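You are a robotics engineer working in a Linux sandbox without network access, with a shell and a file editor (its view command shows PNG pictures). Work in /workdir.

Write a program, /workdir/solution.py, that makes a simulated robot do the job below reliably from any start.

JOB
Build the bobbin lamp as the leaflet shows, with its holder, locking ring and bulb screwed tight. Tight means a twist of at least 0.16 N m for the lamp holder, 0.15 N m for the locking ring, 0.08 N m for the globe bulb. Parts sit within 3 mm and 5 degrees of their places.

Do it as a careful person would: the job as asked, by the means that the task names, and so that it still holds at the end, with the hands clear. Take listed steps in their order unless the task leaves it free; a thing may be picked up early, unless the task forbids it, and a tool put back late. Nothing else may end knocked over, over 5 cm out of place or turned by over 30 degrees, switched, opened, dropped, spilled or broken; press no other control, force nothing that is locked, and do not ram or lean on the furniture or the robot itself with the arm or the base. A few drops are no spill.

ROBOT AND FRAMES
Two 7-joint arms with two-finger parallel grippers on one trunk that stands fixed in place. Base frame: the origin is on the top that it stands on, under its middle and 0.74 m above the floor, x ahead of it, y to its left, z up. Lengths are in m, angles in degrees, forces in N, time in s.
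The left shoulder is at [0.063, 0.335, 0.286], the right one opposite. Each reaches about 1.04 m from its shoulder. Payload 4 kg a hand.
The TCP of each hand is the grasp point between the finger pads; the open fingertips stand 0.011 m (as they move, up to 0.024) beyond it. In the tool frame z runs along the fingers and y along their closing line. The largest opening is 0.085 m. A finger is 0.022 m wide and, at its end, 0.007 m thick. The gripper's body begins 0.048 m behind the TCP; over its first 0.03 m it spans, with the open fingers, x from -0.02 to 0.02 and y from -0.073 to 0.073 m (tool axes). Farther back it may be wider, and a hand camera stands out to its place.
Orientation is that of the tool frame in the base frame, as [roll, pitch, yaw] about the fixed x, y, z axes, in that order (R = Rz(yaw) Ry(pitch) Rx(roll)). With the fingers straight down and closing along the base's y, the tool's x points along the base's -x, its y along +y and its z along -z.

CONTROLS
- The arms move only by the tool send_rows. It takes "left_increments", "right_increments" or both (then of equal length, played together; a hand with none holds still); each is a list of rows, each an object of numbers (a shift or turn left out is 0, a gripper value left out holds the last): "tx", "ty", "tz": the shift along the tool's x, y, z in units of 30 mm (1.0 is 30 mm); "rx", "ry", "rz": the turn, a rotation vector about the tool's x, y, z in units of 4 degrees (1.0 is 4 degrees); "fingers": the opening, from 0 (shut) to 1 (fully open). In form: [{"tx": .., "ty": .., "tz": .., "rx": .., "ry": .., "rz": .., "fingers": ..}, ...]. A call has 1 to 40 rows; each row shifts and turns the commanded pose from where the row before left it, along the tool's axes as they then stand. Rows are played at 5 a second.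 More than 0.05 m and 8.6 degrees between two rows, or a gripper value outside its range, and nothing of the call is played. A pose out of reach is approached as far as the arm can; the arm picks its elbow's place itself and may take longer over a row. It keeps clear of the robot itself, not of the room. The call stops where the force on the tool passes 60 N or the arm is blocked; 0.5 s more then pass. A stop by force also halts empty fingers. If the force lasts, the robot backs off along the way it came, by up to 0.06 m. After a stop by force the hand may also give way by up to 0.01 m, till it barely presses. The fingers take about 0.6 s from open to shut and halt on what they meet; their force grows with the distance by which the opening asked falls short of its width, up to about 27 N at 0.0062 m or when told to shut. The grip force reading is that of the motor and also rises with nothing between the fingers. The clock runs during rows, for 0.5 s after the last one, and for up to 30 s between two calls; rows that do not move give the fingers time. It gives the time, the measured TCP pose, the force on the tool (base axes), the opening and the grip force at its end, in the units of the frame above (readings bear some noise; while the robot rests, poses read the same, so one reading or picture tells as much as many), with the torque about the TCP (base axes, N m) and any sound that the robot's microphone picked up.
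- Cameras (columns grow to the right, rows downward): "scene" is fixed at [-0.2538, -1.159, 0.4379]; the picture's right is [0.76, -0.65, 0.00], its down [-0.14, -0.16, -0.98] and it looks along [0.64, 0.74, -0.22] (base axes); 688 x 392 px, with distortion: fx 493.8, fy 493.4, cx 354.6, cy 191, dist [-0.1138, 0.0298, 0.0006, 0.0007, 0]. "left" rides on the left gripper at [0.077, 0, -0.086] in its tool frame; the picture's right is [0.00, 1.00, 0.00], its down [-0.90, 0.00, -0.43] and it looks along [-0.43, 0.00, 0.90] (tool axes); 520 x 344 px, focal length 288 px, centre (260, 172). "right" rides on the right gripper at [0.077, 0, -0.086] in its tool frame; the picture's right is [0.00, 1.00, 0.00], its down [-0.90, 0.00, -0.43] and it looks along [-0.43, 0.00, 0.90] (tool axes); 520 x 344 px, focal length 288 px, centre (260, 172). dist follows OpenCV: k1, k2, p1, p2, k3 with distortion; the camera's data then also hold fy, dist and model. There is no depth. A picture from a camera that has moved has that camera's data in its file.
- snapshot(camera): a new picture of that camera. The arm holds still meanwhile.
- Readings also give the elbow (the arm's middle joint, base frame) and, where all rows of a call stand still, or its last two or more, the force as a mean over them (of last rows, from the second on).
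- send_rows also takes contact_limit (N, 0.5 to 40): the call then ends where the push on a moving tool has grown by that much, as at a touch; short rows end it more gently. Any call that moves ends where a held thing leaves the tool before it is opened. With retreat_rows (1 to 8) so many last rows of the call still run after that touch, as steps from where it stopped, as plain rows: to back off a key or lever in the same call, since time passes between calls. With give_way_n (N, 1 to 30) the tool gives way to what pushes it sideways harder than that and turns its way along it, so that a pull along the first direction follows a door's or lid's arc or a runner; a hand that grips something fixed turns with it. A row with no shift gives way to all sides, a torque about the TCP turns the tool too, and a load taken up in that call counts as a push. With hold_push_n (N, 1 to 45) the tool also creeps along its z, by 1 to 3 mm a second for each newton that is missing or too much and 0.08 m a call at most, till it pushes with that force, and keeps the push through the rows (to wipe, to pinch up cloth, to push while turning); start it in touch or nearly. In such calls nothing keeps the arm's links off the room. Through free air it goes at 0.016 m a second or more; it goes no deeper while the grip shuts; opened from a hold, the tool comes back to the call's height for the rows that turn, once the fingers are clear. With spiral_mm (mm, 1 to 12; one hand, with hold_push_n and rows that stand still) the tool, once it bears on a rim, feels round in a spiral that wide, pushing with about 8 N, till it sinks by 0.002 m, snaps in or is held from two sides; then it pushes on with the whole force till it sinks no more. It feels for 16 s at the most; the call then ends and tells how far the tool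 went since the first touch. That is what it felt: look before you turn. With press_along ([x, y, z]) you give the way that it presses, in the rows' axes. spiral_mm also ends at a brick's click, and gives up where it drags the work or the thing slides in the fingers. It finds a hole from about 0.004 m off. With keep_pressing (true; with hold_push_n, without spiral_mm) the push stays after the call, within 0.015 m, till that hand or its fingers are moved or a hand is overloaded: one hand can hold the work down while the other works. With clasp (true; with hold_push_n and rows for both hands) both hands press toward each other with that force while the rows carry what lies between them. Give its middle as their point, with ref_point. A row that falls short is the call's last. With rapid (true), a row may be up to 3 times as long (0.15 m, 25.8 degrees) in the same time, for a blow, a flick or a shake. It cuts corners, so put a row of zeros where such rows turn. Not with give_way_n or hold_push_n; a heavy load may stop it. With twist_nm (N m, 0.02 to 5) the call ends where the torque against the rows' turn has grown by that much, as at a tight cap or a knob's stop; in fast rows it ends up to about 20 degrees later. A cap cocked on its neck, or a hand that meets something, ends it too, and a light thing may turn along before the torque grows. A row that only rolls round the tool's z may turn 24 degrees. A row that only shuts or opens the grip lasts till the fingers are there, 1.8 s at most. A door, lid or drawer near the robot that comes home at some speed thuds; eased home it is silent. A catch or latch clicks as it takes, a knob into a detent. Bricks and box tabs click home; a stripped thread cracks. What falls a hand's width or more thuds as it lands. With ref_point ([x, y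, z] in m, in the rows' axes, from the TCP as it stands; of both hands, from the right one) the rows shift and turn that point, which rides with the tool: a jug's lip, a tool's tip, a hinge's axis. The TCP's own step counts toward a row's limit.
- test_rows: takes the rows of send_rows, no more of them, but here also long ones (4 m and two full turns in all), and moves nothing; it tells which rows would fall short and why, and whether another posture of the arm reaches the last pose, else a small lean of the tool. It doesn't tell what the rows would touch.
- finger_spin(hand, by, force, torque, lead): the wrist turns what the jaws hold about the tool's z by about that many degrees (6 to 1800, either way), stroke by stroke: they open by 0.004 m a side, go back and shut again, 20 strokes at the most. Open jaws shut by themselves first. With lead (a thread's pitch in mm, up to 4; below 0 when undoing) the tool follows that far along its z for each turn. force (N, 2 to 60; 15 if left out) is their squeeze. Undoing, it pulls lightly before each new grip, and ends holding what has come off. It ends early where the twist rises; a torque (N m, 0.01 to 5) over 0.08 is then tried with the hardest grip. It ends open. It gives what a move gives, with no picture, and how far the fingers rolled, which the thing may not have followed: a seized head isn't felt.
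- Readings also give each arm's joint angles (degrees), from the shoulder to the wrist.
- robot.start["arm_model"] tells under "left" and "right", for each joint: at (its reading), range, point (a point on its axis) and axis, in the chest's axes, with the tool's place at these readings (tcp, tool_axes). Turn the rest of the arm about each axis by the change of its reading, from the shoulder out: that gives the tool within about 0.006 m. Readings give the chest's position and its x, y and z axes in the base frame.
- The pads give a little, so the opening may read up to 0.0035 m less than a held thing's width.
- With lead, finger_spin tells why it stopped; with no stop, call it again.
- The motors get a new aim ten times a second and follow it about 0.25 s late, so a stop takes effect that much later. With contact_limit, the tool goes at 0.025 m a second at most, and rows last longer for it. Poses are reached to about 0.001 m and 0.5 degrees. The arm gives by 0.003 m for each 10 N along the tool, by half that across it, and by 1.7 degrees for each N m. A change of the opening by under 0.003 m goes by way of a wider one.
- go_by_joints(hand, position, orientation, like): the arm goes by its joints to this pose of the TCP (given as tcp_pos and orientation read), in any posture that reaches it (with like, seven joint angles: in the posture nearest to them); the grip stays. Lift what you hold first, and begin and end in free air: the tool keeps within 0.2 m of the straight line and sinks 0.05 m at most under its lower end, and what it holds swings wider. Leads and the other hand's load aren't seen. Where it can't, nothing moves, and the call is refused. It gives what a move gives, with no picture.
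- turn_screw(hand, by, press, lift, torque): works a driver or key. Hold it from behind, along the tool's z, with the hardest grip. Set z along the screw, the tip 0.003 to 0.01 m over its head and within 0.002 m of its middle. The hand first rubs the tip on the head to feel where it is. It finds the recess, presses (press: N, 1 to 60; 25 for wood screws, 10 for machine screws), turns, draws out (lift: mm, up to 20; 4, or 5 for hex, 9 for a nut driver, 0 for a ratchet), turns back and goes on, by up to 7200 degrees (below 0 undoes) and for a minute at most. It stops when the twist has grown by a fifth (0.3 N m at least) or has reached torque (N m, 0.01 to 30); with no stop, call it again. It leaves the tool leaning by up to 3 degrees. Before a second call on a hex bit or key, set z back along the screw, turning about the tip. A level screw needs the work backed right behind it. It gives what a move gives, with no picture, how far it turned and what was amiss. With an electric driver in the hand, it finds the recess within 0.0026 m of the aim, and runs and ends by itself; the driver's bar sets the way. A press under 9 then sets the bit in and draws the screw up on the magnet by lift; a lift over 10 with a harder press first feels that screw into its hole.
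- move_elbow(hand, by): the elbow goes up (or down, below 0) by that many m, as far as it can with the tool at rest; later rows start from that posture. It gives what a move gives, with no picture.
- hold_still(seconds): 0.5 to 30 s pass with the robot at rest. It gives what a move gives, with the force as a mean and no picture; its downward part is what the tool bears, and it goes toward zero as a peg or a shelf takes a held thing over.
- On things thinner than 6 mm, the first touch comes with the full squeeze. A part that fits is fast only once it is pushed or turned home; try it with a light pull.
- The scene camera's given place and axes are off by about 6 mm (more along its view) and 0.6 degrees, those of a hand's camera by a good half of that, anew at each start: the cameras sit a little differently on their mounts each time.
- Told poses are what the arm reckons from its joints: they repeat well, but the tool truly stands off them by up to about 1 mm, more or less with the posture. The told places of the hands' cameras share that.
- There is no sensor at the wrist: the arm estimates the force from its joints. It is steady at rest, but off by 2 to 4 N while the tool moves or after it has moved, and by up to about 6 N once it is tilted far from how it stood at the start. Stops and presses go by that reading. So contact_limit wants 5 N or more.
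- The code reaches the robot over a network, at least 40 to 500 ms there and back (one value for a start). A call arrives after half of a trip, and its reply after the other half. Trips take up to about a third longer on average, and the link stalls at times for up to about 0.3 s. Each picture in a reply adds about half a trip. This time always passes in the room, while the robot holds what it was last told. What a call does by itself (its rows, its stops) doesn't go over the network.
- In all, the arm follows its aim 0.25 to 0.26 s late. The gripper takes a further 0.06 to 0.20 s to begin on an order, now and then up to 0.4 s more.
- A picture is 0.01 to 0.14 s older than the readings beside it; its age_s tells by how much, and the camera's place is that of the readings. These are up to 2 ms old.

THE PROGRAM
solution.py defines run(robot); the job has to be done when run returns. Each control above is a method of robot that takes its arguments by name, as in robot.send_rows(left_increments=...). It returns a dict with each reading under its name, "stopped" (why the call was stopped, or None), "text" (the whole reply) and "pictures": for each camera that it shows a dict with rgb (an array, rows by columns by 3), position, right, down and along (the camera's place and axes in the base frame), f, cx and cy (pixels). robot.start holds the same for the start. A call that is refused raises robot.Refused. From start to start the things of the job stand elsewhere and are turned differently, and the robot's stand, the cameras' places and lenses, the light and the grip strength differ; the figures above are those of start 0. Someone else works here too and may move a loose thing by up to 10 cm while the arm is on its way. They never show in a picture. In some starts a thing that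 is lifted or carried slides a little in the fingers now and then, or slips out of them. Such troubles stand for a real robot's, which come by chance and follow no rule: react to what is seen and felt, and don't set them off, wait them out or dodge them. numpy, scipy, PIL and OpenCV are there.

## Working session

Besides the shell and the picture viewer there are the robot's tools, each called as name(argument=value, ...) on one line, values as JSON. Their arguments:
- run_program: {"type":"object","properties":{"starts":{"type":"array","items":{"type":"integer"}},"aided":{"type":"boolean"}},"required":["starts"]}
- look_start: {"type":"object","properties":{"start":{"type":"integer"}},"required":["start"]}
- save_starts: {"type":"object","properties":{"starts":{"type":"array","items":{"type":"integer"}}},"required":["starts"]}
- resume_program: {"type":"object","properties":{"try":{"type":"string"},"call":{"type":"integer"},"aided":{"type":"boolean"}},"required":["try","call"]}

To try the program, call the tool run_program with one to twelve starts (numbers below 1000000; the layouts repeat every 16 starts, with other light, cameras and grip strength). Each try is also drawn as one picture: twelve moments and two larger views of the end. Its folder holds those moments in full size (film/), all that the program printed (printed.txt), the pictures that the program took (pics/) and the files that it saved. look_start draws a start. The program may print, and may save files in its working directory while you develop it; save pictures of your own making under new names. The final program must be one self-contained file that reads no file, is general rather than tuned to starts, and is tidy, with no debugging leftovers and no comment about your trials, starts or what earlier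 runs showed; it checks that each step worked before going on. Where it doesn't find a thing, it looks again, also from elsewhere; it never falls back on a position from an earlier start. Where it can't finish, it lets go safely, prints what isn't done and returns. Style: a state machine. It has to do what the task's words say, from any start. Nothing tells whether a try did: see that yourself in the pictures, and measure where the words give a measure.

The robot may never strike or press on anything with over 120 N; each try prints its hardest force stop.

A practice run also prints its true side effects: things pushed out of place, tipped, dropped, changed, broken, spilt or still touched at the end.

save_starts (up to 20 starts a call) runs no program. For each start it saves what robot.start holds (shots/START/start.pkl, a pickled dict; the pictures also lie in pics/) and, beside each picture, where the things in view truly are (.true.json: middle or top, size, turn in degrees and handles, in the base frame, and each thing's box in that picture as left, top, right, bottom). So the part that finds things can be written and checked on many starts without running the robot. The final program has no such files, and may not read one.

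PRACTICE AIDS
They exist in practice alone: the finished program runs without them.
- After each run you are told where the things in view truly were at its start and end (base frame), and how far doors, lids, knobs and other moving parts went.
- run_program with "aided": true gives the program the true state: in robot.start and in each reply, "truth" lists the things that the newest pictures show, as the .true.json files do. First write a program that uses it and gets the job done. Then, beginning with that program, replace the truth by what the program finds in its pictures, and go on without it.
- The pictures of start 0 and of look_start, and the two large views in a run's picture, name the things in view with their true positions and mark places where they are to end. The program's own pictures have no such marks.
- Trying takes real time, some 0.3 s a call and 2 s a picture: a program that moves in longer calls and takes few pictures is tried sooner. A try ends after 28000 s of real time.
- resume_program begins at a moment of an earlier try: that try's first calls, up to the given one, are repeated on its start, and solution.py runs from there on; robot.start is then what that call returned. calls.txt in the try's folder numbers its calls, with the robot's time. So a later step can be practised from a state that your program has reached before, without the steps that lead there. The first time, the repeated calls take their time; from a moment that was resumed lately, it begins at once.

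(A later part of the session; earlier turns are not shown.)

```bash
cd /workdir && cat dev/src/i_job.py
```

```text
# ---------------------------------------------------------------- the job

@dataclass
class Thread:
    pitch: float     # mm
    turns: float
    torque: float    # N m
    force: float     # N


@dataclass
class Step:
    """A step of the leaflet: the part, the height at which it ends, what it goes on, and its thread."""
    name: str
    kind: str
    seat: float
    post: str = "rod"
    thread: Thread = None

    @property
    def rest(self):
        """The height at which the part comes to rest before it is screwed."""
        return self.seat + (self.thread.pitch * MM * self.thread.turns if self.thread else 0)


STEPS = [Step("blue bobbin", "blue", 0.050), Step("first spacer", "spacer", 0.064),
         Step("cream bobbin", "cream", 0.078), Step("second spacer", "spacer", 0.092),
         Step("red bobbin", "red", 0.106), Step("third spacer", "spacer", 0.120),
         Step("green bobbin", "green", 0.134), Step("fourth spacer", "spacer", 0.148),
         Step("pink bobbin", "pink", 0.162), Step("neck collar", "collar", 0.178),
         Step("lamp holder", "holder", 0.214, "rod", Thread(1.0, 3.0, 0.28, 20)),
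         Step("shade", "shade", 0.241, "holder"),
         Step("locking ring", "ring", 0.226, "holder", Thread(3.0, 2.0, 0.26, 20)),
         Step("globe bulb", "bulb", 0.278, "holder", Thread(2.8, 1.9, 0.16, 15))]


def eye_pose(eye, heading, tilt):
    axes = facing(heading, tilt)
    return Pose(np.array(eye) - axes @ CAMERA_AT, axes)


OVERVIEW = [eye_pose((0.42, -0.17, 0.43), 180, 0), eye_pose((0.56, -0.15, 0.45), 180, -15),
            eye_pose((0.73, -0.17, 0.43), 180, -35), eye_pose((0.58, -0.22, 0.46), 110, -30)]
SECOND_OVERVIEW = [eye_pose((0.66, -0.28, 0.47), 230, -25), eye_pose((0.5, -0.1, 0.5), 200, -20),
                   eye_pose((0.36, -0.25, 0.48), 130, -15)]
LEFT_REST = Pose(np.array([0.45, 0.23, 0.47]), facing(15))
RIGHT_REST = Pose(np.array([0.40, -0.36, 0.38]), facing(180))
MOST_TRIES, MOST_STATES = 8, 120


class State(Enum):
    """The states of the job; each is done by the method of its name, which returns the next."""
    MAKE_ROOM, SURVEY, CHOOSE, SEARCH, APPROACH, CLOSE_IN, GRASP, CARRY, INSERT, SCREW, CHECK = range(11)
    SET_DOWN, RECOVER, LEAVE, GIVE_UP, END = range(11, 16)


class Job:
    def __init__(self, robot):
        self.robot = robot
        self.arm, self.other_arm = Arm(robot, "right"), Arm(robot, "left")
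        self.mount, self.gains = np.zeros(6), np.full(3, 1 / 160)
        self.bench = self.stock = None
        self.todo, self.lamp = list(STEPS), []
        self.target = self.plan = self.load = None
        self.tries = self.states = 0
        self.trouble = None

    def run(self):
        state = State.MAKE_ROOM
        while state is not State.END:
            try:
                self.states += 1
                if self.states == MOST_STATES:
                    raise Stuck("it makes no headway")
                state = getattr(self, state.name.lower())()
            except Slipped:
                state = State.RECOVER
            except (Stuck, self.robot.Refused) as trouble:
                state = State.END if self.trouble else State.GIVE_UP
                self.trouble = self.trouble or str(trouble)
        if self.todo:
            print(f"Stopped, as {self.trouble}. Not done: {', '.join(step.name for step in self.todo)}.")
        else:
            print("The lamp is built.")

    # ------------------------------------------------------------ helpers

    @property
    def step(self):
        return self.todo[0]

    @property
    def post(self):
        return next(part for part in self.lamp if part.kind == self.step.post)

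    @property
    def entry(self):
        """The height at which the part meets the top of its post."""
        lead = HUB_BOTTOM if self.step.kind == "shade" else SHAPES[self.step.kind].bottom
        return self.post.pose.place[2] + self.post.shape.top - lead

    @property
    def lamp_top(self):
        return max(part.pose.place[2] + part.shape.top for part in self.lamp)

    def on_post(self, height):
        return np.r_[self.post.pose.place[:2], height]

    def wanted(self):
        return Counter(step.kind for step in self.todo[bool(self.load):])

    def room(self, without=None):
        loose = [part for kind, count in self.wanted().items() for part in self.stock.likeliest(kind, count)]
        return Room(self.bench, [part for part in loose if part is not without], self.lamp)

    def failed(self, what):
        print(f"{self.step.name}: {what}")
        self.tries += 1
        if self.tries > MOST_TRIES:
            raise Stuck(f"the {self.step.name} went wrong too often")

    def look(self):
        view = self.arm.look()
        gains = board_gains(view)
        if gains is not None:
            self.gains = self.gains * np.mean(gains / self.gains) if self.bench else gains
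        view.balance(self.gains)
        view.remount(self.mount, 3)
        return view

    def look_round(self):
        """Takes a picture into the stock. Returns the parts of the wanted kind that it shows."""
        return [part for part in self.stock.update(self.look(), self.wanted(), self.lamp) if part.kind == self.step.kind]

    def target_stayed(self, leeway):
        """Looks for the target and takes the nearest such part for it. Tells whether it lies as it did."""
        before = self.target
        self.target = min(self.look_round(), key=before.distance, default=before)
        return self.target is not before and self.target.distance(before) < leeway and (
            before.kind == "bulb" or angle(self.target.pose.z, before.pose.z) < 15)

    def travel(self, goal, opening=None):
        self.arm.raise_elbow()
        for _ in range(3):
            way = route(self.arm.aim, goal, self.room(), max(self.arm.opening, opening or 0), self.load)
            if self.arm.follow(way, opening=opening):
                return
            self.arm.follow([reachable(bearing(self.arm.aim.shifted(0.04 * UP)))])
        raise Stuck("the arm does not get through")

    def hand_for(self, axes, place):
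        """The hand's pose with these axes that brings the held part to a place."""
        return Pose(place - axes @ self.load.pose.place, axes)

    def placing_on_post(self, hold, room):
        step = self.step
        slides_down = step.post == "rod" and not step.thread
        return plan_placing(hold, Pose(self.on_post(step.rest)), self.lamp_top + 0.02 - hold.part.shape.bottom, room,
                            self.entry - step.rest - 0.008 if slides_down else 0.0)

    def plan_for_target(self, most_turn=360):
        room = self.room(without=self.target)

        def later(hold):
            placing = self.placing_on_post(hold, room)
            return placing.cost if placing else 12

        return plan_grasp(self.target, room, 0 if self.step.thread else -20, later, self.arm.aim, most_turn)

    def move_lamp(self, shift):
        self.lamp = [replace(part, pose=part.pose.shifted(shift * [1, 1, 0])) for part in self.lamp]

    def back_off(self):
        self.arm.follow(self.plan.lane[1 if self.arm.pose.place[2] < self.plan.lane[1].place[2] else 2:])

    def fit_load(self, view):
        """Finds how the part sits in the fingers. Tells whether the picture bears that out."""
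        kind, before = self.load.kind, self.load.pose
        shade = kind == "shade"
        fits = []
        for sunk, tilt in ((0, 0), (0.006, 0), (0, 20), (0, -20), (0.012, 0)):
            start = view.hand * Pose(before.place, about_y(tilt) @ before.axes)
            slack = 4 if fits else 1

            def prior(pose):
                held = view.hand.inverse() * pose
                moved, turned = held.place - before.place, np.cross(before.z, held.z)
                spreads = (0.01, 0.002, 0.01, 0.1, 0.1, 0.1) if shade else (0.002 * slack, 0.0004, 0.001 * slack, 0.02, 0.04 * slack, 0.02)
                return np.r_[moved, turned] / spreads

            pose = fit_part(view, kind, start.shifted(-sunk * UP), prior, (14, 14, 8, 5, 3, 2, 2) if shade else (8, 6, 4, 3, 2, 2))
            fits.append(Part(kind, view.hand.inverse() * pose, confirm(view, kind, pose) * (0.85 if fits else 1)))
            if fits[0].score > 0.7:
                break
        best = max(fits, key=lambda part: part.score)
        if best.score > 0.3:
            self.load = best
        return best.score > 0.3

    def fit_post(self, view):
        """Finds the top of the post in a picture and moves the lamp there."""
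        post = self.post
        view.paint(view.free, (view.hand * self.load.pose).of(self.load.shape.skin), 0 if self.load.kind != "shade" else 1, 2)
        pose = fit_part(view, post.kind, post.pose, upright_prior(post.pose.place, 0.001, 0.0001), (5, 3, 2, 2))
        if np.linalg.norm(pose.place - post.pose.place) < 0.004:
            self.move_lamp(pose.place - post.pose.place)

    # ------------------------------------------------------------ states

    def make_room(self):
        """Takes the left arm out of the way and lifts the right one."""
        left, right = self.other_arm, self.arm
        left.follow([LEFT_REST])
        if np.linalg.norm(left.pose.place - LEFT_REST.place) > 0.03:
            raise Stuck("the left arm does not get out of the way")
        right.follow([right.aim.shifted(max(0.0, 0.35 - right.aim.place[2]) * UP)])
        if not (right.go_by_joints(OVERVIEW[0]) or right.follow([OVERVIEW[0]])):
            raise Stuck("the right arm does not get over the bench")
        return State.SURVEY

    def views_from(self, poses):
        views = []
        for pose in poses:
            self.arm.follow([reachable(numbers) for numbers in np.linspace(bearing(self.arm.aim), bearing(pose), 5)[1:]])
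            views.append(self.look())
            views[-1].remount(self.mount, 12)
        return views

    def survey(self):
        """Finds board, plinth and leaflet, learns from them how the camera sits, and takes stock of the parts."""
        views = []
        for poses in (OVERVIEW, SECOND_OVERVIEW):
            views += self.views_from(poses)
            board = rectangle(views, "beech", BOARD_SIZE[2], BOARD_SIZE)
            plinth = rectangle(views, "walnut", PLINTH_TOP, (PLINTH_WIDTH, PLINTH_WIDTH))
            if board and plinth:
                views += self.views_from([Pose(plinth.of([0, 0, ROD_TOP + 0.05]), facing(heading)) for heading in (100, 200, 300)])
                self.mount, board, plinth, share = calibrate(views, board, plinth)
                if share > 0.6:
                    break
                self.arm.follow([self.arm.aim.shifted(0.1 * UP)])
        else:
            raise Stuck("the board and the plinth were not found")
        for view in views:
            view.remount(self.mount, 3)
        self.bench = Bench(board, plinth, find_leaflet(views))
        self.stock, self.lamp = Stock(self.bench), [Part("rod", Pose(plinth.of([0, 0, ROD_TOP])))]
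        for view in views:
            self.stock.update(view, self.wanted(), self.lamp)
        return State.CHOOSE

    def choose(self):
        """Picks the part for the step at hand."""
        if not self.todo:
            return State.LEAVE
        known = [part for part in self.stock.likeliest(self.step.kind, self.wanted()[self.step.kind]) if part.score > Stock.FAIR]
        if not known:
            return State.SEARCH
        self.target = min(known, key=self.post.distance)
        return State.APPROACH

    def lookouts(self):
        """Poses to search from: round where the part was last, over the bench, and at the lamp's foot from all sides."""
        room = self.room()
        if self.target:
            yield vantage(self.target.middle * [1, 1, 0], 0.36, room, FULL_OPENING)
        yield from OVERVIEW + SECOND_OVERVIEW
        for heading in range(0, 360, 45):
            yield vantage(self.on_post(0.03), 0.34, room, FULL_OPENING, [heading], (50, 40, 60))
        for x, y in product((0.25, 0.5, 0.75, 1.0), (-0.3, 0.0)):
            yield vantage(np.array([x, y, 0.0]), 0.32, room, FULL_OPENING)

    def search(self):
        for pose in filter(None, self.lookouts()):
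            self.travel(pose, FULL_OPENING)
            if self.look_round():
                return State.CHOOSE
        raise Stuck(f"the {self.step.name} is nowhere to be seen")

    def approach(self):
        """Goes over the part and looks whether it still lies there."""
        self.plan = self.plan_for_target()
        if not self.plan:
            self.failed("no free grasp, looking again")
            self.stock.forget(self.target)
            return State.SEARCH
        self.travel(self.plan.lane[-1], self.plan.hold.grip.opening)
        before = self.target
        if self.target_stayed(0.008):
            return State.CLOSE_IN
        if self.target is before:
            self.stock.forget(before)
            return State.SEARCH
        return State.APPROACH

    def close_in(self):
        """Comes down to the part, with another look on the way, till the fingers are round it."""
        plan = self.plan_for_target(most_turn=25)
        if not plan:
            return State.APPROACH
        self.plan = plan
        there = self.arm.follow(plan.lane[:1:-1], opening=plan.hold.grip.opening) and self.target_stayed(0.005)
        plan = there and self.plan_for_target(most_turn=15)
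        if plan:
            self.plan = plan
            self.arm.follow(plan.lane[2::-1], step=0.005, opening=plan.hold.grip.opening, contact_limit=8)
            if np.linalg.norm(self.arm.pose.place - plan.lane[0].place) < 0.0025:
                return State.GRASP
            self.failed("the fingers met something on the way down")
        self.back_off()
        return State.APPROACH

    def grasp(self):
        """Shuts the fingers on the part, if it is still between them, and lifts it."""
        grip, planned, kind = self.plan.hold.grip, self.plan.hold.part.pose, self.step.kind
        view = self.look()
        seen = refit(view, self.bench, self.target)
        if seen.distance(self.target) > 0.005 or confirm(view, kind, seen.pose) < 0.25:
            self.back_off()
            return State.APPROACH
        self.arm.shut()
        if not 0.9 * grip.width - 0.003 < self.arm.opening < grip.width + 0.004:
            self.failed("the grip missed")
            self.arm.open(grip.opening)
            self.back_off()
            return State.APPROACH
        held = view.hand.inverse() * seen.pose
        axis = unit(held.z * [1, 0, 1]) if kind != "bulb" else planned.z
        self.load = Part(kind, Pose(np.array([held.place[0], planned.place[1], held.place[2]]), swing(UP, axis)))
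        self.arm.holding = True
        self.stock.forget(self.target)
        self.arm.follow(self.plan.lane[1:2], step=0.006)
        self.arm.follow(self.plan.lane[2:], step=0.025)
        return State.CARRY

    def carry(self):
        """Brings the part beside the top of its post, where one picture shows both."""
        placing = self.placing_on_post(Hold(self.load, self.plan.hold.grip), self.room())
        if not placing:
            return State.SET_DOWN
        aside = -unit(placing.axes[:, 0] * [1, 1, 0]) * min(self.load.shape.radius + 0.018, 0.045)
        height = max(self.post.pose.place[2] + self.post.shape.top + 0.02, self.lamp_top + 0.012) - self.load.shape.bottom
        self.travel(self.hand_for(placing.axes, self.on_post(height) + aside))
        view, before = self.look(), self.load
        if not self.fit_load(view):
            self.failed("it does not show in the fingers as it should")
            return State.SET_DOWN
        self.fit_post(view)
        return State.CARRY if angle(self.load.pose.z, before.pose.z) > 10 else State.INSERT

    def insert(self):
        """Lowers the part over its post, feeling for a touch, and lets go."""
        step, arm = self.step, self.arm
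        axes = swing(arm.aim.axes @ self.load.pose.z, UP) @ arm.aim.axes
        start = (arm.aim * self.load.pose).place[2]
        grip = self.plan.hold.grip
        drop = shortfall(self.hand_for(axes, self.on_post(step.rest)), grip, self.room())
        low = step.rest + (-0.0015 if step.thread else drop + 0.0005)

        def at(height):
            return self.hand_for(axes, self.on_post(height))

        def height():
            return (arm.pose * self.load.pose).place[2]

        arm.follow([at(start), at(self.entry + 0.004)], step=0.02)
        arm.follow([at(max(low, self.entry - 0.006))], step=0.0015, contact_limit=6)
        if height() > self.entry - 0.003:
            arm.feel_in(8)
        for _ in range(2):
            if not low + 0.002 < height() < self.entry - 0.003:
                break
            arm.follow([arm.aim.shifted((low - (arm.aim * self.load.pose).place[2]) * UP)], step=0.005, contact_limit=7)
        if height() > (step.rest + 0.002 if step.thread else max(low + 0.003, self.entry - 0.007)):
            self.failed("it does not go on")
            arm.follow([arm.aim.shifted((start - height()) * UP)], step=0.01)
            return State.CARRY
        arm.open(arm.opening + grip.play)
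        self.load = None
        return State.SCREW if step.thread else State.CHECK

    def screw(self):
        """Turns the part home with the hand upright, till the torque holds without further turning."""
        thread, grip = self.step.thread, GRIPS[self.step.kind][0]
        needed, rolled = 360 * thread.turns, 0.0
        for _ in range(7):
            across = self.arm.aim.axes[:, 1]
            height = max(self.step.seat, self.step.rest - rolled / 360 * thread.pitch * MM)
            place = self.on_post(height + grip.height - grip.depths[0] + fingertip(grip.width))
            upright = Pose(place, facing(np.degrees(np.arctan2(-across[0], across[1]))))
            if angle(self.arm.aim.z, -UP) > 5:
                self.arm.follow([self.arm.aim.shifted(-0.025 * self.arm.aim.z), upright.shifted(0.025 * UP)], step=0.01)
            self.arm.follow([upright], step=0.005, opening=grip.opening)
            turned, tight = self.arm.spin(max(needed - rolled, 0) + 120, thread.force, thread.torque, thread.pitch)
            rolled += turned
            if tight and turned < 15:
                if rolled > 0.6 * needed:
                    return State.CHECK
                self.failed("it jams before it is home")
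                self.arm.spin(-rolled - 90, thread.force, 2 * thread.torque, -thread.pitch)
                self.arm.open(grip.opening)
                return State.SCREW
        self.failed("it does not get tight")
        return State.CHECK

    def check(self):
        """Draws the hand up and looks whether the part sits in its place."""
        step, arm = self.step, self.arm
        top = max(self.lamp_top, step.seat + SHAPES[step.kind].top)
        arm.follow([arm.aim.shifted(max(0.01, top + 0.045 - arm.aim.place[2]) * UP)], step=0.025)
        seat = Pose(self.on_post(step.seat))
        for headings in (None, (210, 180), (120, 150), (280, 250)):
            if headings:
                self.travel(vantage(seat.place, 0.24, self.room(), FULL_OPENING, headings, (65, 55)) or OVERVIEW[1], FULL_OPENING)
            view = self.look()
            pose = fit_part(view, step.kind, seat, upright_prior(seat.place, 0.002, 0.0005), (6, 4, 3, 2))
            outline_met = edge_support(view, step.kind, pose)[0]
            if np.linalg.norm(pose.place - seat.place) < 0.004 and outline_met > 0.45 and filling(view, step.kind, pose) > 0.2:
                self.lamp.append(Part(step.kind, seat))
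                self.todo.pop(0)
                self.target, self.tries, self.states = None, 0, 0
                return State.CHOOSE
        self.failed("it does not sit in its place")
        self.target = Part(step.kind, seat)
        return State.SEARCH

    def set_down(self):
        """Stands the held part on a free spot of the board, to take it anew."""
        room, shape, hold = self.room(), self.load.shape, Hold(self.load, self.plan.hold.grip)
        extent = max(shape.radius, -shape.bottom)
        footprint = np.vstack([circle(extent * share) for share in (0, 0.5, 1)])
        spots = [self.bench.board.of([x, y, 0]) for x, y in product(np.arange(-0.3, 0.33, 0.02), np.arange(-0.1, 0.11, 0.02))]
        free = [spot for spot in spots if np.linalg.norm((spot - self.post.middle)[:2]) > 0.14 + extent
                and room.wide.floor.at(spot + footprint).max() < BOARD_SIZE[2] + MM]
        free.sort(key=lambda spot: np.linalg.norm(spot - self.arm.aim.place) + 2 * abs(spot[0] - self.post.middle[0]))
        as_it_lay = self.plan.lane[0].axes @ self.load.pose.axes
        for axes, spot in product((np.eye(3), as_it_lay), free[:60]):
            spot = np.r_[spot[:2], self.bench.resting(self.load.kind, Pose(spot, axes))]
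            placing = plan_placing(hold, Pose(spot, axes), spot[2] + 0.08, room, 0.002)
            if placing:
                break
        else:
            raise Stuck(f"there is no place to set the {self.step.name} down")
        self.travel(self.hand_for(placing.axes, spot + 0.03 * UP))
        self.arm.follow([self.hand_for(placing.axes, spot - 0.002 * UP)], step=0.004, contact_limit=6)
        self.arm.open(self.arm.opening + hold.grip.play)
        self.target, self.load = replace(self.load, pose=self.arm.pose * self.load.pose), None
        self.arm.follow([self.arm.aim.shifted(0.08 * UP)], step=0.02)
        return State.SEARCH

    def recover(self):
        """Sees where a part that slipped has got to."""
        self.target, self.load = replace(self.load, pose=self.arm.pose * self.load.pose), None
        self.failed("it slipped out of the fingers")
        if np.linalg.norm((self.target.middle - self.post.middle)[:2]) < 0.012:
            self.arm.open(self.plan.hold.grip.opening)
            return State.SCREW if self.step.thread and self.target.pose.place[2] < self.entry else State.CHECK
        self.arm.follow([reachable(bearing(self.arm.aim.shifted(0.04 * UP)))])
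        return State.SEARCH

    def leave(self):
        self.travel(RIGHT_REST, FULL_OPENING)
        return State.END

    def give_up(self):
        if self.load:
            self.set_down()
        return State.LEAVE if self.bench else State.END


def run(robot):
    Job(robot).run()
```

```bash
cd /workdir && cat dev/src/a_core.py dev/src/b1_kit.py dev/src/b2_hand.py dev/src/c_view.py dev/src/d_bench.py
```

```text
"""Builds the bobbin lamp with the right arm, guided by the camera on its hand."""
import re
from collections import Counter
from dataclasses import dataclass, field, replace
from enum import Enum
from functools import lru_cache
from itertools import product

import cv2
import numpy as np
from scipy.spatial.transform import Rotation

MM = 0.001
UP = np.array([0.0, 0.0, 1.0])


# ---------------------------------------------------------------- geometry

def unit(vector):
    return np.asarray(vector, float) / np.linalg.norm(vector)


def wrap(degrees):
    return (degrees + 180) % 360 - 180


def angle(a, b):
    return np.degrees(np.arccos(np.clip(unit(a) @ unit(b), -1, 1)))


def turn(vector):
    """The matrix of a rotation vector in radians."""
    return cv2.Rodrigues(np.asarray(vector, float))[0]


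def about_y(degrees):
    return turn([0, np.radians(degrees), 0])


def about_z(degrees):
    return turn([0, 0, np.radians(degrees)])


def swing(a, b):
    """The smallest rotation that takes direction a to direction b."""
    pivot = np.cross(a, b)
    if np.linalg.norm(pivot) < 1e-9:
        pivot = np.cross(a, [0.6, 0.8, 0])
    return turn(unit(pivot) * np.radians(angle(a, b)))


def circle(radius, z=0.0, count=48):
    phi = np.arange(count) * 2 * np.pi / count
    return np.column_stack([radius * np.cos(phi), radius * np.sin(phi), np.full(count, z)])


def box_corners(low, high):
    return np.stack(np.meshgrid(*zip(low, high)), -1).reshape(-1, 3).astype(float)


@dataclass
class Pose:
    """A place and the three axes (as columns) of a frame."""
    place: np.ndarray
    axes: np.ndarray = field(default_factory=lambda: np.eye(3))

    @property
    def z(self):
        return self.axes[:, 2]

    def of(self, points):
        return np.asarray(points) @ self.axes.T + self.place

    def inverse(self):
        return Pose(-self.place @ self.axes, self.axes.T)

    def __mul__(self, other):
        return Pose(self.of(other.place), self.axes @ other.axes)

    def shifted(self, shift):
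        return Pose(self.place + shift, self.axes)

    def nudged(self, step):
        """Shifted by step[:3] and turned about its own place by step[3:]."""
        return Pose(self.place + step[:3], turn(step[3:]) @ self.axes)


def turn_between(a, b):
    """The angle between two poses, in degrees."""
    return np.degrees(np.arccos(np.clip((np.sum(a.axes * b.axes) - 1) / 2, -1, 1)))


# ---------------------------------------------------------------- the kit

class Shape:
    """A solid of revolution about z.

    Its pieces are convex: a tone and corners (radius, z) in mm. Its bores are (radius, z, facing):
    the rim of a narrow hole in the end that faces up (1) or down (-1). A window is the radius of a
    hole that is wide enough to look through.
    """

    def __init__(self, pieces, bores=(), window=0):
        self.tones = [tone for tone, _ in pieces]
        self.pieces = [np.vstack([circle(r * MM, z * MM) for r, z in corners]) for _, corners in pieces]
        self.bores = [(r * MM, z * MM, facing) for r, z, facing in bores]
        self.window = window * MM
        self.skin = np.vstack(self.pieces)
        self.radius = self.skin[:, 0].max()
        self.bottom, self.top = self.skin[:, 2].min(), self.skin[:, 2].max()
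        main = np.vstack([piece for piece, tone in zip(self.pieces, self.tones) if tone == self.tones[0]])
        self.middle = UP * (main[:, 2].min() + main[:, 2].max()) / 2


def washer(tone, upper_corners, bore, window=0):
    top = max(z for _, z in upper_corners)
    corners = upper_corners + [(r, -z) for r, z in upper_corners]
    return Shape([(tone, corners)], [(bore, top, 1), (bore, -top, -1)], window)


def bobbin(tone, radius):
    return washer(tone, [(radius, 3.3), (radius - 2.8, 7.7), (radius - 7.5, 10)], 5.9)


GLOBE = [(22.5 * np.cos(a), 22.5 * np.sin(a)) for a in np.radians(np.arange(-30, 90, 10))]
SHAPES = {
    "blue": bobbin("blue", 27),
    "cream": bobbin("cream", 25),
    "red": bobbin("red", 23),
    "green": bobbin("green", 21),
    "pink": bobbin("pink", 19),
    "spacer": washer("brass", [(14, 3.2), (13.2, 4)], 5.7, window=5.6),
    "collar": washer("black", [(11, 5.2), (10.2, 6)], 5.7),
    "ring": washer("black", [(21, 5), (20, 6)], 14.6, window=14.3),
    "holder": Shape([("white", [(14, 3), (14, 28), (13, 29)]), ("white", [(11, -16), (19, -12), (19, 3)]),
                     ("brass", [(10, -29), (11, -28), (11, -16)])], [(7.6, 29, 1), (5.5, -29, -1)]),
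    "bulb": Shape([("white", GLOBE + [(7.2, -33.5)]), (None, [(7, -33.5), (7, -51), (5.5, -52.5)])]),
    "shade": Shape([("orange", [(85, -50.5), (85, 50.5)])], window=83),
    "rod": Shape([("brass", [(5, -20), (5, -1), (4, 0)]), (None, [(5, -154), (5, -20)])]),
}
HUB_RADII, HUB_BOTTOM, HUB_TOP = (0.021, 0.015), -0.024, -0.021
BOARD_SIZE = np.array([0.8, 0.3, 0.012])
PLINTH_WIDTH, PLINTH_TOP = 0.12, 0.040
ROD_RADIUS, ROD_TOP = 0.005, 0.194


# ---------------------------------------------------------------- the hand

FULL_OPENING = 0.085
CAMERA_AT = np.array([0.077, 0.0, -0.087])
CAMERA_LOOK = unit([-0.43, 0.0, 0.903])


def fingertip(opening):
    """How far the fingertips stand beyond the TCP."""
    return np.sqrt(0.0571 ** 2 - (min(opening, FULL_OPENING) / 2 - 0.0049) ** 2) - 0.032


def finger_blocks(opening):
    """The fingers and their links as convex blocks: (half width along x, corners in y and z)."""
    y, tip = opening / 2, fingertip(opening)
    pad = [(y, tip), (y + 0.007, tip), (y + 0.014, tip - 0.034), (y + 0.014, tip - 0.04), (y, tip - 0.04)]
    links = [(y + 0.002, tip - 0.041), (y + 0.014, tip - 0.036), (y + 0.031, tip - 0.048),
             (0.073, -0.072), (0.073, -0.095), (0.0, -0.095), (0.0, -0.066)]
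    return [(half, np.array(corners) * [side, 1])
            for side in (1, -1) for half, corners in ((0.011, pad), (0.02, links))]


# ---------------------------------------------------------------- seeing

# Each tone is a range of hue (degrees), of saturation and of brightness (the board's green channel is 1),
# and the width over which it fades out with brightness.
TONES = {
    "blue": ((190, 245), (0.22, 2), (0.1, 9), 0.2),
    "red": ((-20, 8), (0.42, 2), (0.25, 9), 0.2),
    "green": ((110, 160), (0.24, 2), (0.1, 9), 0.2),
    "pink": ((-45, 5), (0.11, 0.48), (0.55, 9), 0.2),
    "cream": (None, (-1, 0.21), (1.08, 9), 0.3),
    "brass": ((33, 65), (0.53, 2), (0.3, 9), 0.2),
    "orange": ((22, 43), (0.53, 2), (0.3, 9), 0.2),
    "white": (None, (-1, 0.15), (1.08, 9), 0.3),
    "black": (None, (-1, 2), (-9, 0.62), 0.45),
    "dim": (None, (-1, 2), (-9, 0.7), 1.4),
    "walnut": ((0, 28), (0.2, 0.62), (-1, 0.88), 0.2),
    "beech": ((30, 56), (0.18, 0.5), (0.65, 9), 0.2),
}
BOARD_COLOUR = np.array([1.12, 1.0, 0.78])


def between(values, limits, softness):
    return np.clip(np.minimum(values - limits[0], limits[1] - values) / softness + 0.5, 0, 1)


def told_pose(picture):
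    axes = np.column_stack([picture["right"], picture["down"], picture["along"]])
    return Pose(np.array(picture["position"], float), Rotation.from_matrix(axes).as_matrix())


class View:
    """A picture of the hand's camera, with the camera's pose."""

    def __init__(self, picture, hand, opening):
        self.camera = self.told = told_pose(picture)
        self.hand, self.opening = hand, opening
        self.focal, self.middle = picture["f"], np.array([picture["cx"], picture["cy"]]) - 0.5
        self.rgb = cv2.GaussianBlur(np.asarray(picture["rgb"], np.float32), (0, 0), 0.7)
        self.size = np.array(self.rgb.shape[1::-1])
        self.hsv, self.tones, self.free = None, {}, None

    def balance(self, gains):
        self.rgb = self.rgb * np.float32(gains)
        self.hsv, self.tones = cv2.cvtColor(self.rgb, cv2.COLOR_RGB2HSV), {}

    def tone(self, name):
        """How well each pixel fits a tone, from 0 to 1."""
        if name not in self.tones:
            hue, saturation, brightness, fade = TONES[name]
            fit = between(self.hsv[..., 1], saturation, 0.08) * between(self.hsv[..., 2], brightness, fade)
            if name == "black":
                fit *= between(self.hsv[..., 1] * self.hsv[..., 2], (-1, 0.15), 0.06)
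            if hue:
                fit *= between((self.hsv[..., 0] + 70) % 360 - 70, hue, 8)
            self.tones[name] = fit
        return self.tones[name]

    def mounted(self, mount):
        return self.told * Pose(mount[:3], turn(mount[3:]))

    def remount(self, mount, margin):
        """Corrects the camera's pose and masks the fingers, with a margin in pixels."""
        self.camera = self.mounted(mount)
        self.free = np.ones(self.rgb.shape[:2], np.float32)
        for half, corners in finger_blocks(self.opening):
            block = [(x, y, z) for x in (-half, half) for y, z in corners]
            self.paint(self.free, self.hand.of(block), 0, margin)

    def paint(self, image, points, value, margin=0):
        """Fills the convex outline of these points."""
        hull = cv2.convexHull(np.clip(self.project(points), -4000, 4000).round().astype(np.int32))
        cv2.fillConvexPoly(image, hull, value)
        if margin:
            cv2.polylines(image, [hull], True, value, 2 * margin)

    def project(self, points, camera=None):
        camera = camera or self.camera
        local = (np.asarray(points) - camera.place) @ camera.axes
        return self.middle + self.focal * local[..., :2] / np.maximum(local[..., 2:], 0.01)

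    def ground(self, pixels, height):
        """Where the rays of these pixels meet a level plane."""
        flat = (np.asarray(pixels, float) - self.middle) / self.focal
        rays = np.concatenate([flat, np.ones_like(flat[..., :1])], -1) @ self.camera.axes.T
        return self.camera.place + rays * (height - self.camera.place[2]) / np.minimum(rays[..., 2:], -0.02)

    def sample(self, image, pixels):
        pixels = np.asarray(pixels, np.float32)
        if pixels.ndim == 2:
            return self.sample(image, pixels[:, None])[:, 0]
        return cv2.remap(image, pixels[..., 0], pixels[..., 1], cv2.INTER_LINEAR)

    def shows(self, points):
        """Which of these points are in the picture and not behind the fingers."""
        pixels = self.project(points)
        inside = np.all((pixels > 4) & (pixels < self.size - 5), axis=1)
        return inside & (self.sample(self.free, pixels) > 0.99)


@dataclass
class Edges:
    """Points on a model's edges, each with its outward normal in the picture and the edge found along it."""
    points: np.ndarray
    normals: np.ndarray
    found: np.ndarray
    weights: np.ndarray

    def misses(self, pixels):
        return np.sum((pixels - self.found) * self.normals, axis=1)


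def outline(view, points, count):
    """Evenly spread points on the outline of a convex body, their normals in the picture, and that outline."""
    pixels = view.project(points).astype(np.float32)
    ring = cv2.convexHull(pixels, returnPoints=False)[:, 0]
    sides = pixels[np.roll(ring, -1)] - pixels[ring]
    lengths = np.linalg.norm(sides, axis=1) + 1e-9
    ends = np.cumsum(lengths)
    along = (np.arange(count) + 0.5) * ends[-1] / count
    side = np.searchsorted(ends, along)
    share = ((ends[side] - along) / lengths[side])[:, None]
    spread = share * points[ring[side]] + (1 - share) * points[np.roll(ring, -1)[side]]
    return spread, sides[side, ::-1] * [1, -1] / lengths[side, None], pixels[ring]


def within(polygon, pixels, margin):
    """Which pixels lie inside a convex outline, or less than the margin outside it."""
    sides = np.roll(polygon, -1, axis=0) - polygon
    normals = sides[:, ::-1] * [1, -1] / (np.linalg.norm(sides, axis=1, keepdims=True) + 1e-9)
    return np.max(pixels @ normals.T - np.sum(polygon * normals, axis=1), axis=1) < margin


def find_edges(view, points, normals, inner, reach):
    """Looks along each normal for a step in colour, above all one where the image 'inner' falls."""
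    pixels = view.project(points)
    steps = np.arange(-reach - 2, reach + 2.1, 0.5)
    lines = pixels[:, None] + steps[:, None] * normals[:, None]
    colours, likeness = view.sample(view.rgb, lines), view.sample(inner, lines)
    slope = np.linalg.norm(colours[:, 5:-3] - colours[:, 3:-5], axis=2)
    strength = slope * (0.15 + np.clip(likeness[:, :-8] - likeness[:, 8:], -0.14, 1))
    steps = steps[4:-4]
    best = 1 + np.argmax((strength * np.exp(-0.5 * (steps / reach) ** 2))[:, 1:-1], axis=1)
    before, peak, after = (strength[np.arange(len(best)), best + k] for k in (-1, 0, 1))
    offset = steps[best] + np.clip(0.25 * (after - before) / np.maximum(2 * peak - before - after, 1e-6), -0.5, 0.5)
    contrast = slope[np.arange(len(best)), best]
    weights = np.maximum(np.minimum(peak / 0.05, 1), np.clip(contrast / 0.1 - 0.25, 0, 0.6)) * view.shows(points)
    return Edges(points, normals, pixels + offset[:, None] * normals, weights)


def robust_step(misses, weights, size, slack, prior):
    """The step that brings misses(step) (pixels) and prior(step) nearest to zero, heedless of outliers."""
    probes = np.eye(size) * 1e-5
    start, held = misses(np.zeros(size)), prior(np.zeros(size))
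    slopes = np.column_stack([misses(probe) - start for probe in probes]) / 1e-5
    pulls = np.column_stack([prior(probe) - held for probe in probes]) / 1e-5
    step = np.zeros(size)
    for _ in range(5):
        trust = weights / (1 + ((start + slopes @ step) / slack) ** 2) ** 2
        weighted = slopes.T * trust
        step = -np.linalg.solve(weighted @ slopes + pulls.T @ pulls, weighted @ start + pulls.T @ held)
    return step


# ---------------------------------------------------------------- board, plinth and camera mount

BOARD_TOP = np.array([[-1, -1, 2], [1, -1, 2], [1, 1, 2], [-1, 1, 2]]) * BOARD_SIZE / 2
PLINTH = np.vstack([circle(radius, z, 16) + [x, y, 0]
                    for x in (-0.056, 0.056) for y in (-0.056, 0.056)
                    for radius, z in ((0.004, BOARD_SIZE[2] + 0.002), (0.004, PLINTH_TOP - 0.002), (0.002, PLINTH_TOP))])
ROD = np.vstack([circle(ROD_RADIUS, PLINTH_TOP), circle(ROD_RADIUS, ROD_TOP - MM), circle(ROD_RADIUS - MM, ROD_TOP)])


def level_pose(x, y, yaw):
    return Pose(np.array([x, y, 0.0]), turn([0, 0, yaw]))


def blobs(mask, least):
    """The pixels of each connected patch of a mask, largest first."""
    mask = cv2.morphologyEx(mask.astype(np.uint8), cv2.MORPH_OPEN, np.ones((2, 2), np.uint8))
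    count, labels, stats, _ = cv2.connectedComponentsWithStats(mask, connectivity=4)
    order = 1 + np.argsort(-stats[1:count, cv2.CC_STAT_AREA])
    return [np.argwhere(labels == k)[:, ::-1] for k in order if stats[k, cv2.CC_STAT_AREA] >= least]


def board_gains(view):
    """The gains that give the board its true colour, or None where little of it shows."""
    hue, saturation, brightness = cv2.split(cv2.cvtColor(view.rgb, cv2.COLOR_RGB2HSV))
    wood = (abs(hue - 42) < 14) & (abs(saturation - 0.33) < 0.14) & (brightness > 0.8 * np.median(brightness))
    return BOARD_COLOUR / np.median(view.rgb[wood], axis=0) if wood.mean() > 0.06 else None


def rectangle(views, tone, height, size):
    """The level pose of the rectangle of this tone and size that the views show together, or None."""
    cell, corner = 0.003, np.array([0.0, -0.7])
    grid = np.stack(np.meshgrid(np.arange(430), np.arange(400)), -1) * cell + corner
    points = np.dstack([grid, np.full(grid.shape[:2], height)])
    votes = seen = 0
    for view in views:
        pixels = view.project(points)
        votes += view.sample(view.tone(tone) * view.free, pixels)
        seen += view.sample(view.free, pixels)
    mask = cv2.morphologyEx(np.uint8(votes > 0.4 * seen + 0.1), cv2.MORPH_OPEN, np.ones((5, 5), np.uint8))
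    for patch in blobs(mask, 0.4 * size[0] * size[1] / cell ** 2):
        middle, (length, width), yaw = cv2.minAreaRect(np.float32(patch * cell + corner))
        if width > length:
            length, width, yaw = width, length, yaw + 90
        if abs(length - size[0]) < 0.03 and abs(width - size[1]) < 0.03:
            return level_pose(*middle, np.radians((yaw + 90) % 180 - 90))
    return None


def board_edges(view, board, reach):
    corners = board.of(BOARD_TOP)
    sides = [np.linspace(a, b, int(np.linalg.norm(b - a) / 0.012))[1:-1] for a, b in zip(corners, np.roll(corners, -1, 0))]
    ways = np.vstack([np.gradient(view.project(side), axis=0) for side in sides])
    normals = ways[:, ::-1] * [-1, 1] / np.linalg.norm(ways, axis=1, keepdims=True)
    return find_edges(view, np.vstack(sides), normals, view.tone("beech"), reach)


def plinth_edges(view, plinth, reach):
    points, normals, _ = outline(view, plinth.of(PLINTH), 90)
    return find_edges(view, points, normals, view.tone("walnut"), reach)


def rod_edges(view, plinth, reach):
    points, normals, _ = outline(view, plinth.of(ROD), 90)
    return find_edges(view, points, normals, view.tone("brass"), reach)


def calibrate(views, board, plinth):
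    """Fits the camera's mount together with board and plinth. Returns them and the share of edges that fit."""
    mount = np.zeros(6)
    stiffness = 0.5 / np.array([0.003, 0.003, 0.006, 0.007, 0.007, 0.007])
    for reach in (12, 8, 5, 3, 2, 2):
        found = []
        for view in views:
            view.remount(mount, reach + 2)
            found += [(view, 0, board_edges(view, board, reach)), (view, 1, plinth_edges(view, plinth, reach))]
            if reach < 8:
                found.append((view, 1, rod_edges(view, plinth, reach)))

        def moved(step):
            return [body.nudged(np.array([x, y, 0, 0, 0, yaw]))
                    for body, (x, y, yaw) in ((board, step[6:9]), (plinth, step[9:]))]

        def misses(step):
            shifts = [new * old.inverse() for new, old in zip(moved(step), (board, plinth))]
            return np.concatenate([edges.misses(view.project(shifts[k].of(edges.points), view.mounted(mount + step[:6])))
                                   for view, k, edges in found])

        weights = np.concatenate([edges.weights for _, _, edges in found])
        step = robust_step(misses, weights, 12, reach * 0.6, lambda s: np.r_[(mount + s[:6]) * stiffness, s[6:]])
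        share = np.average(abs(misses(step)) < 1, weights=weights)
        mount, (board, plinth) = mount + step[:6], moved(step)
    return mount, board, plinth, share
```

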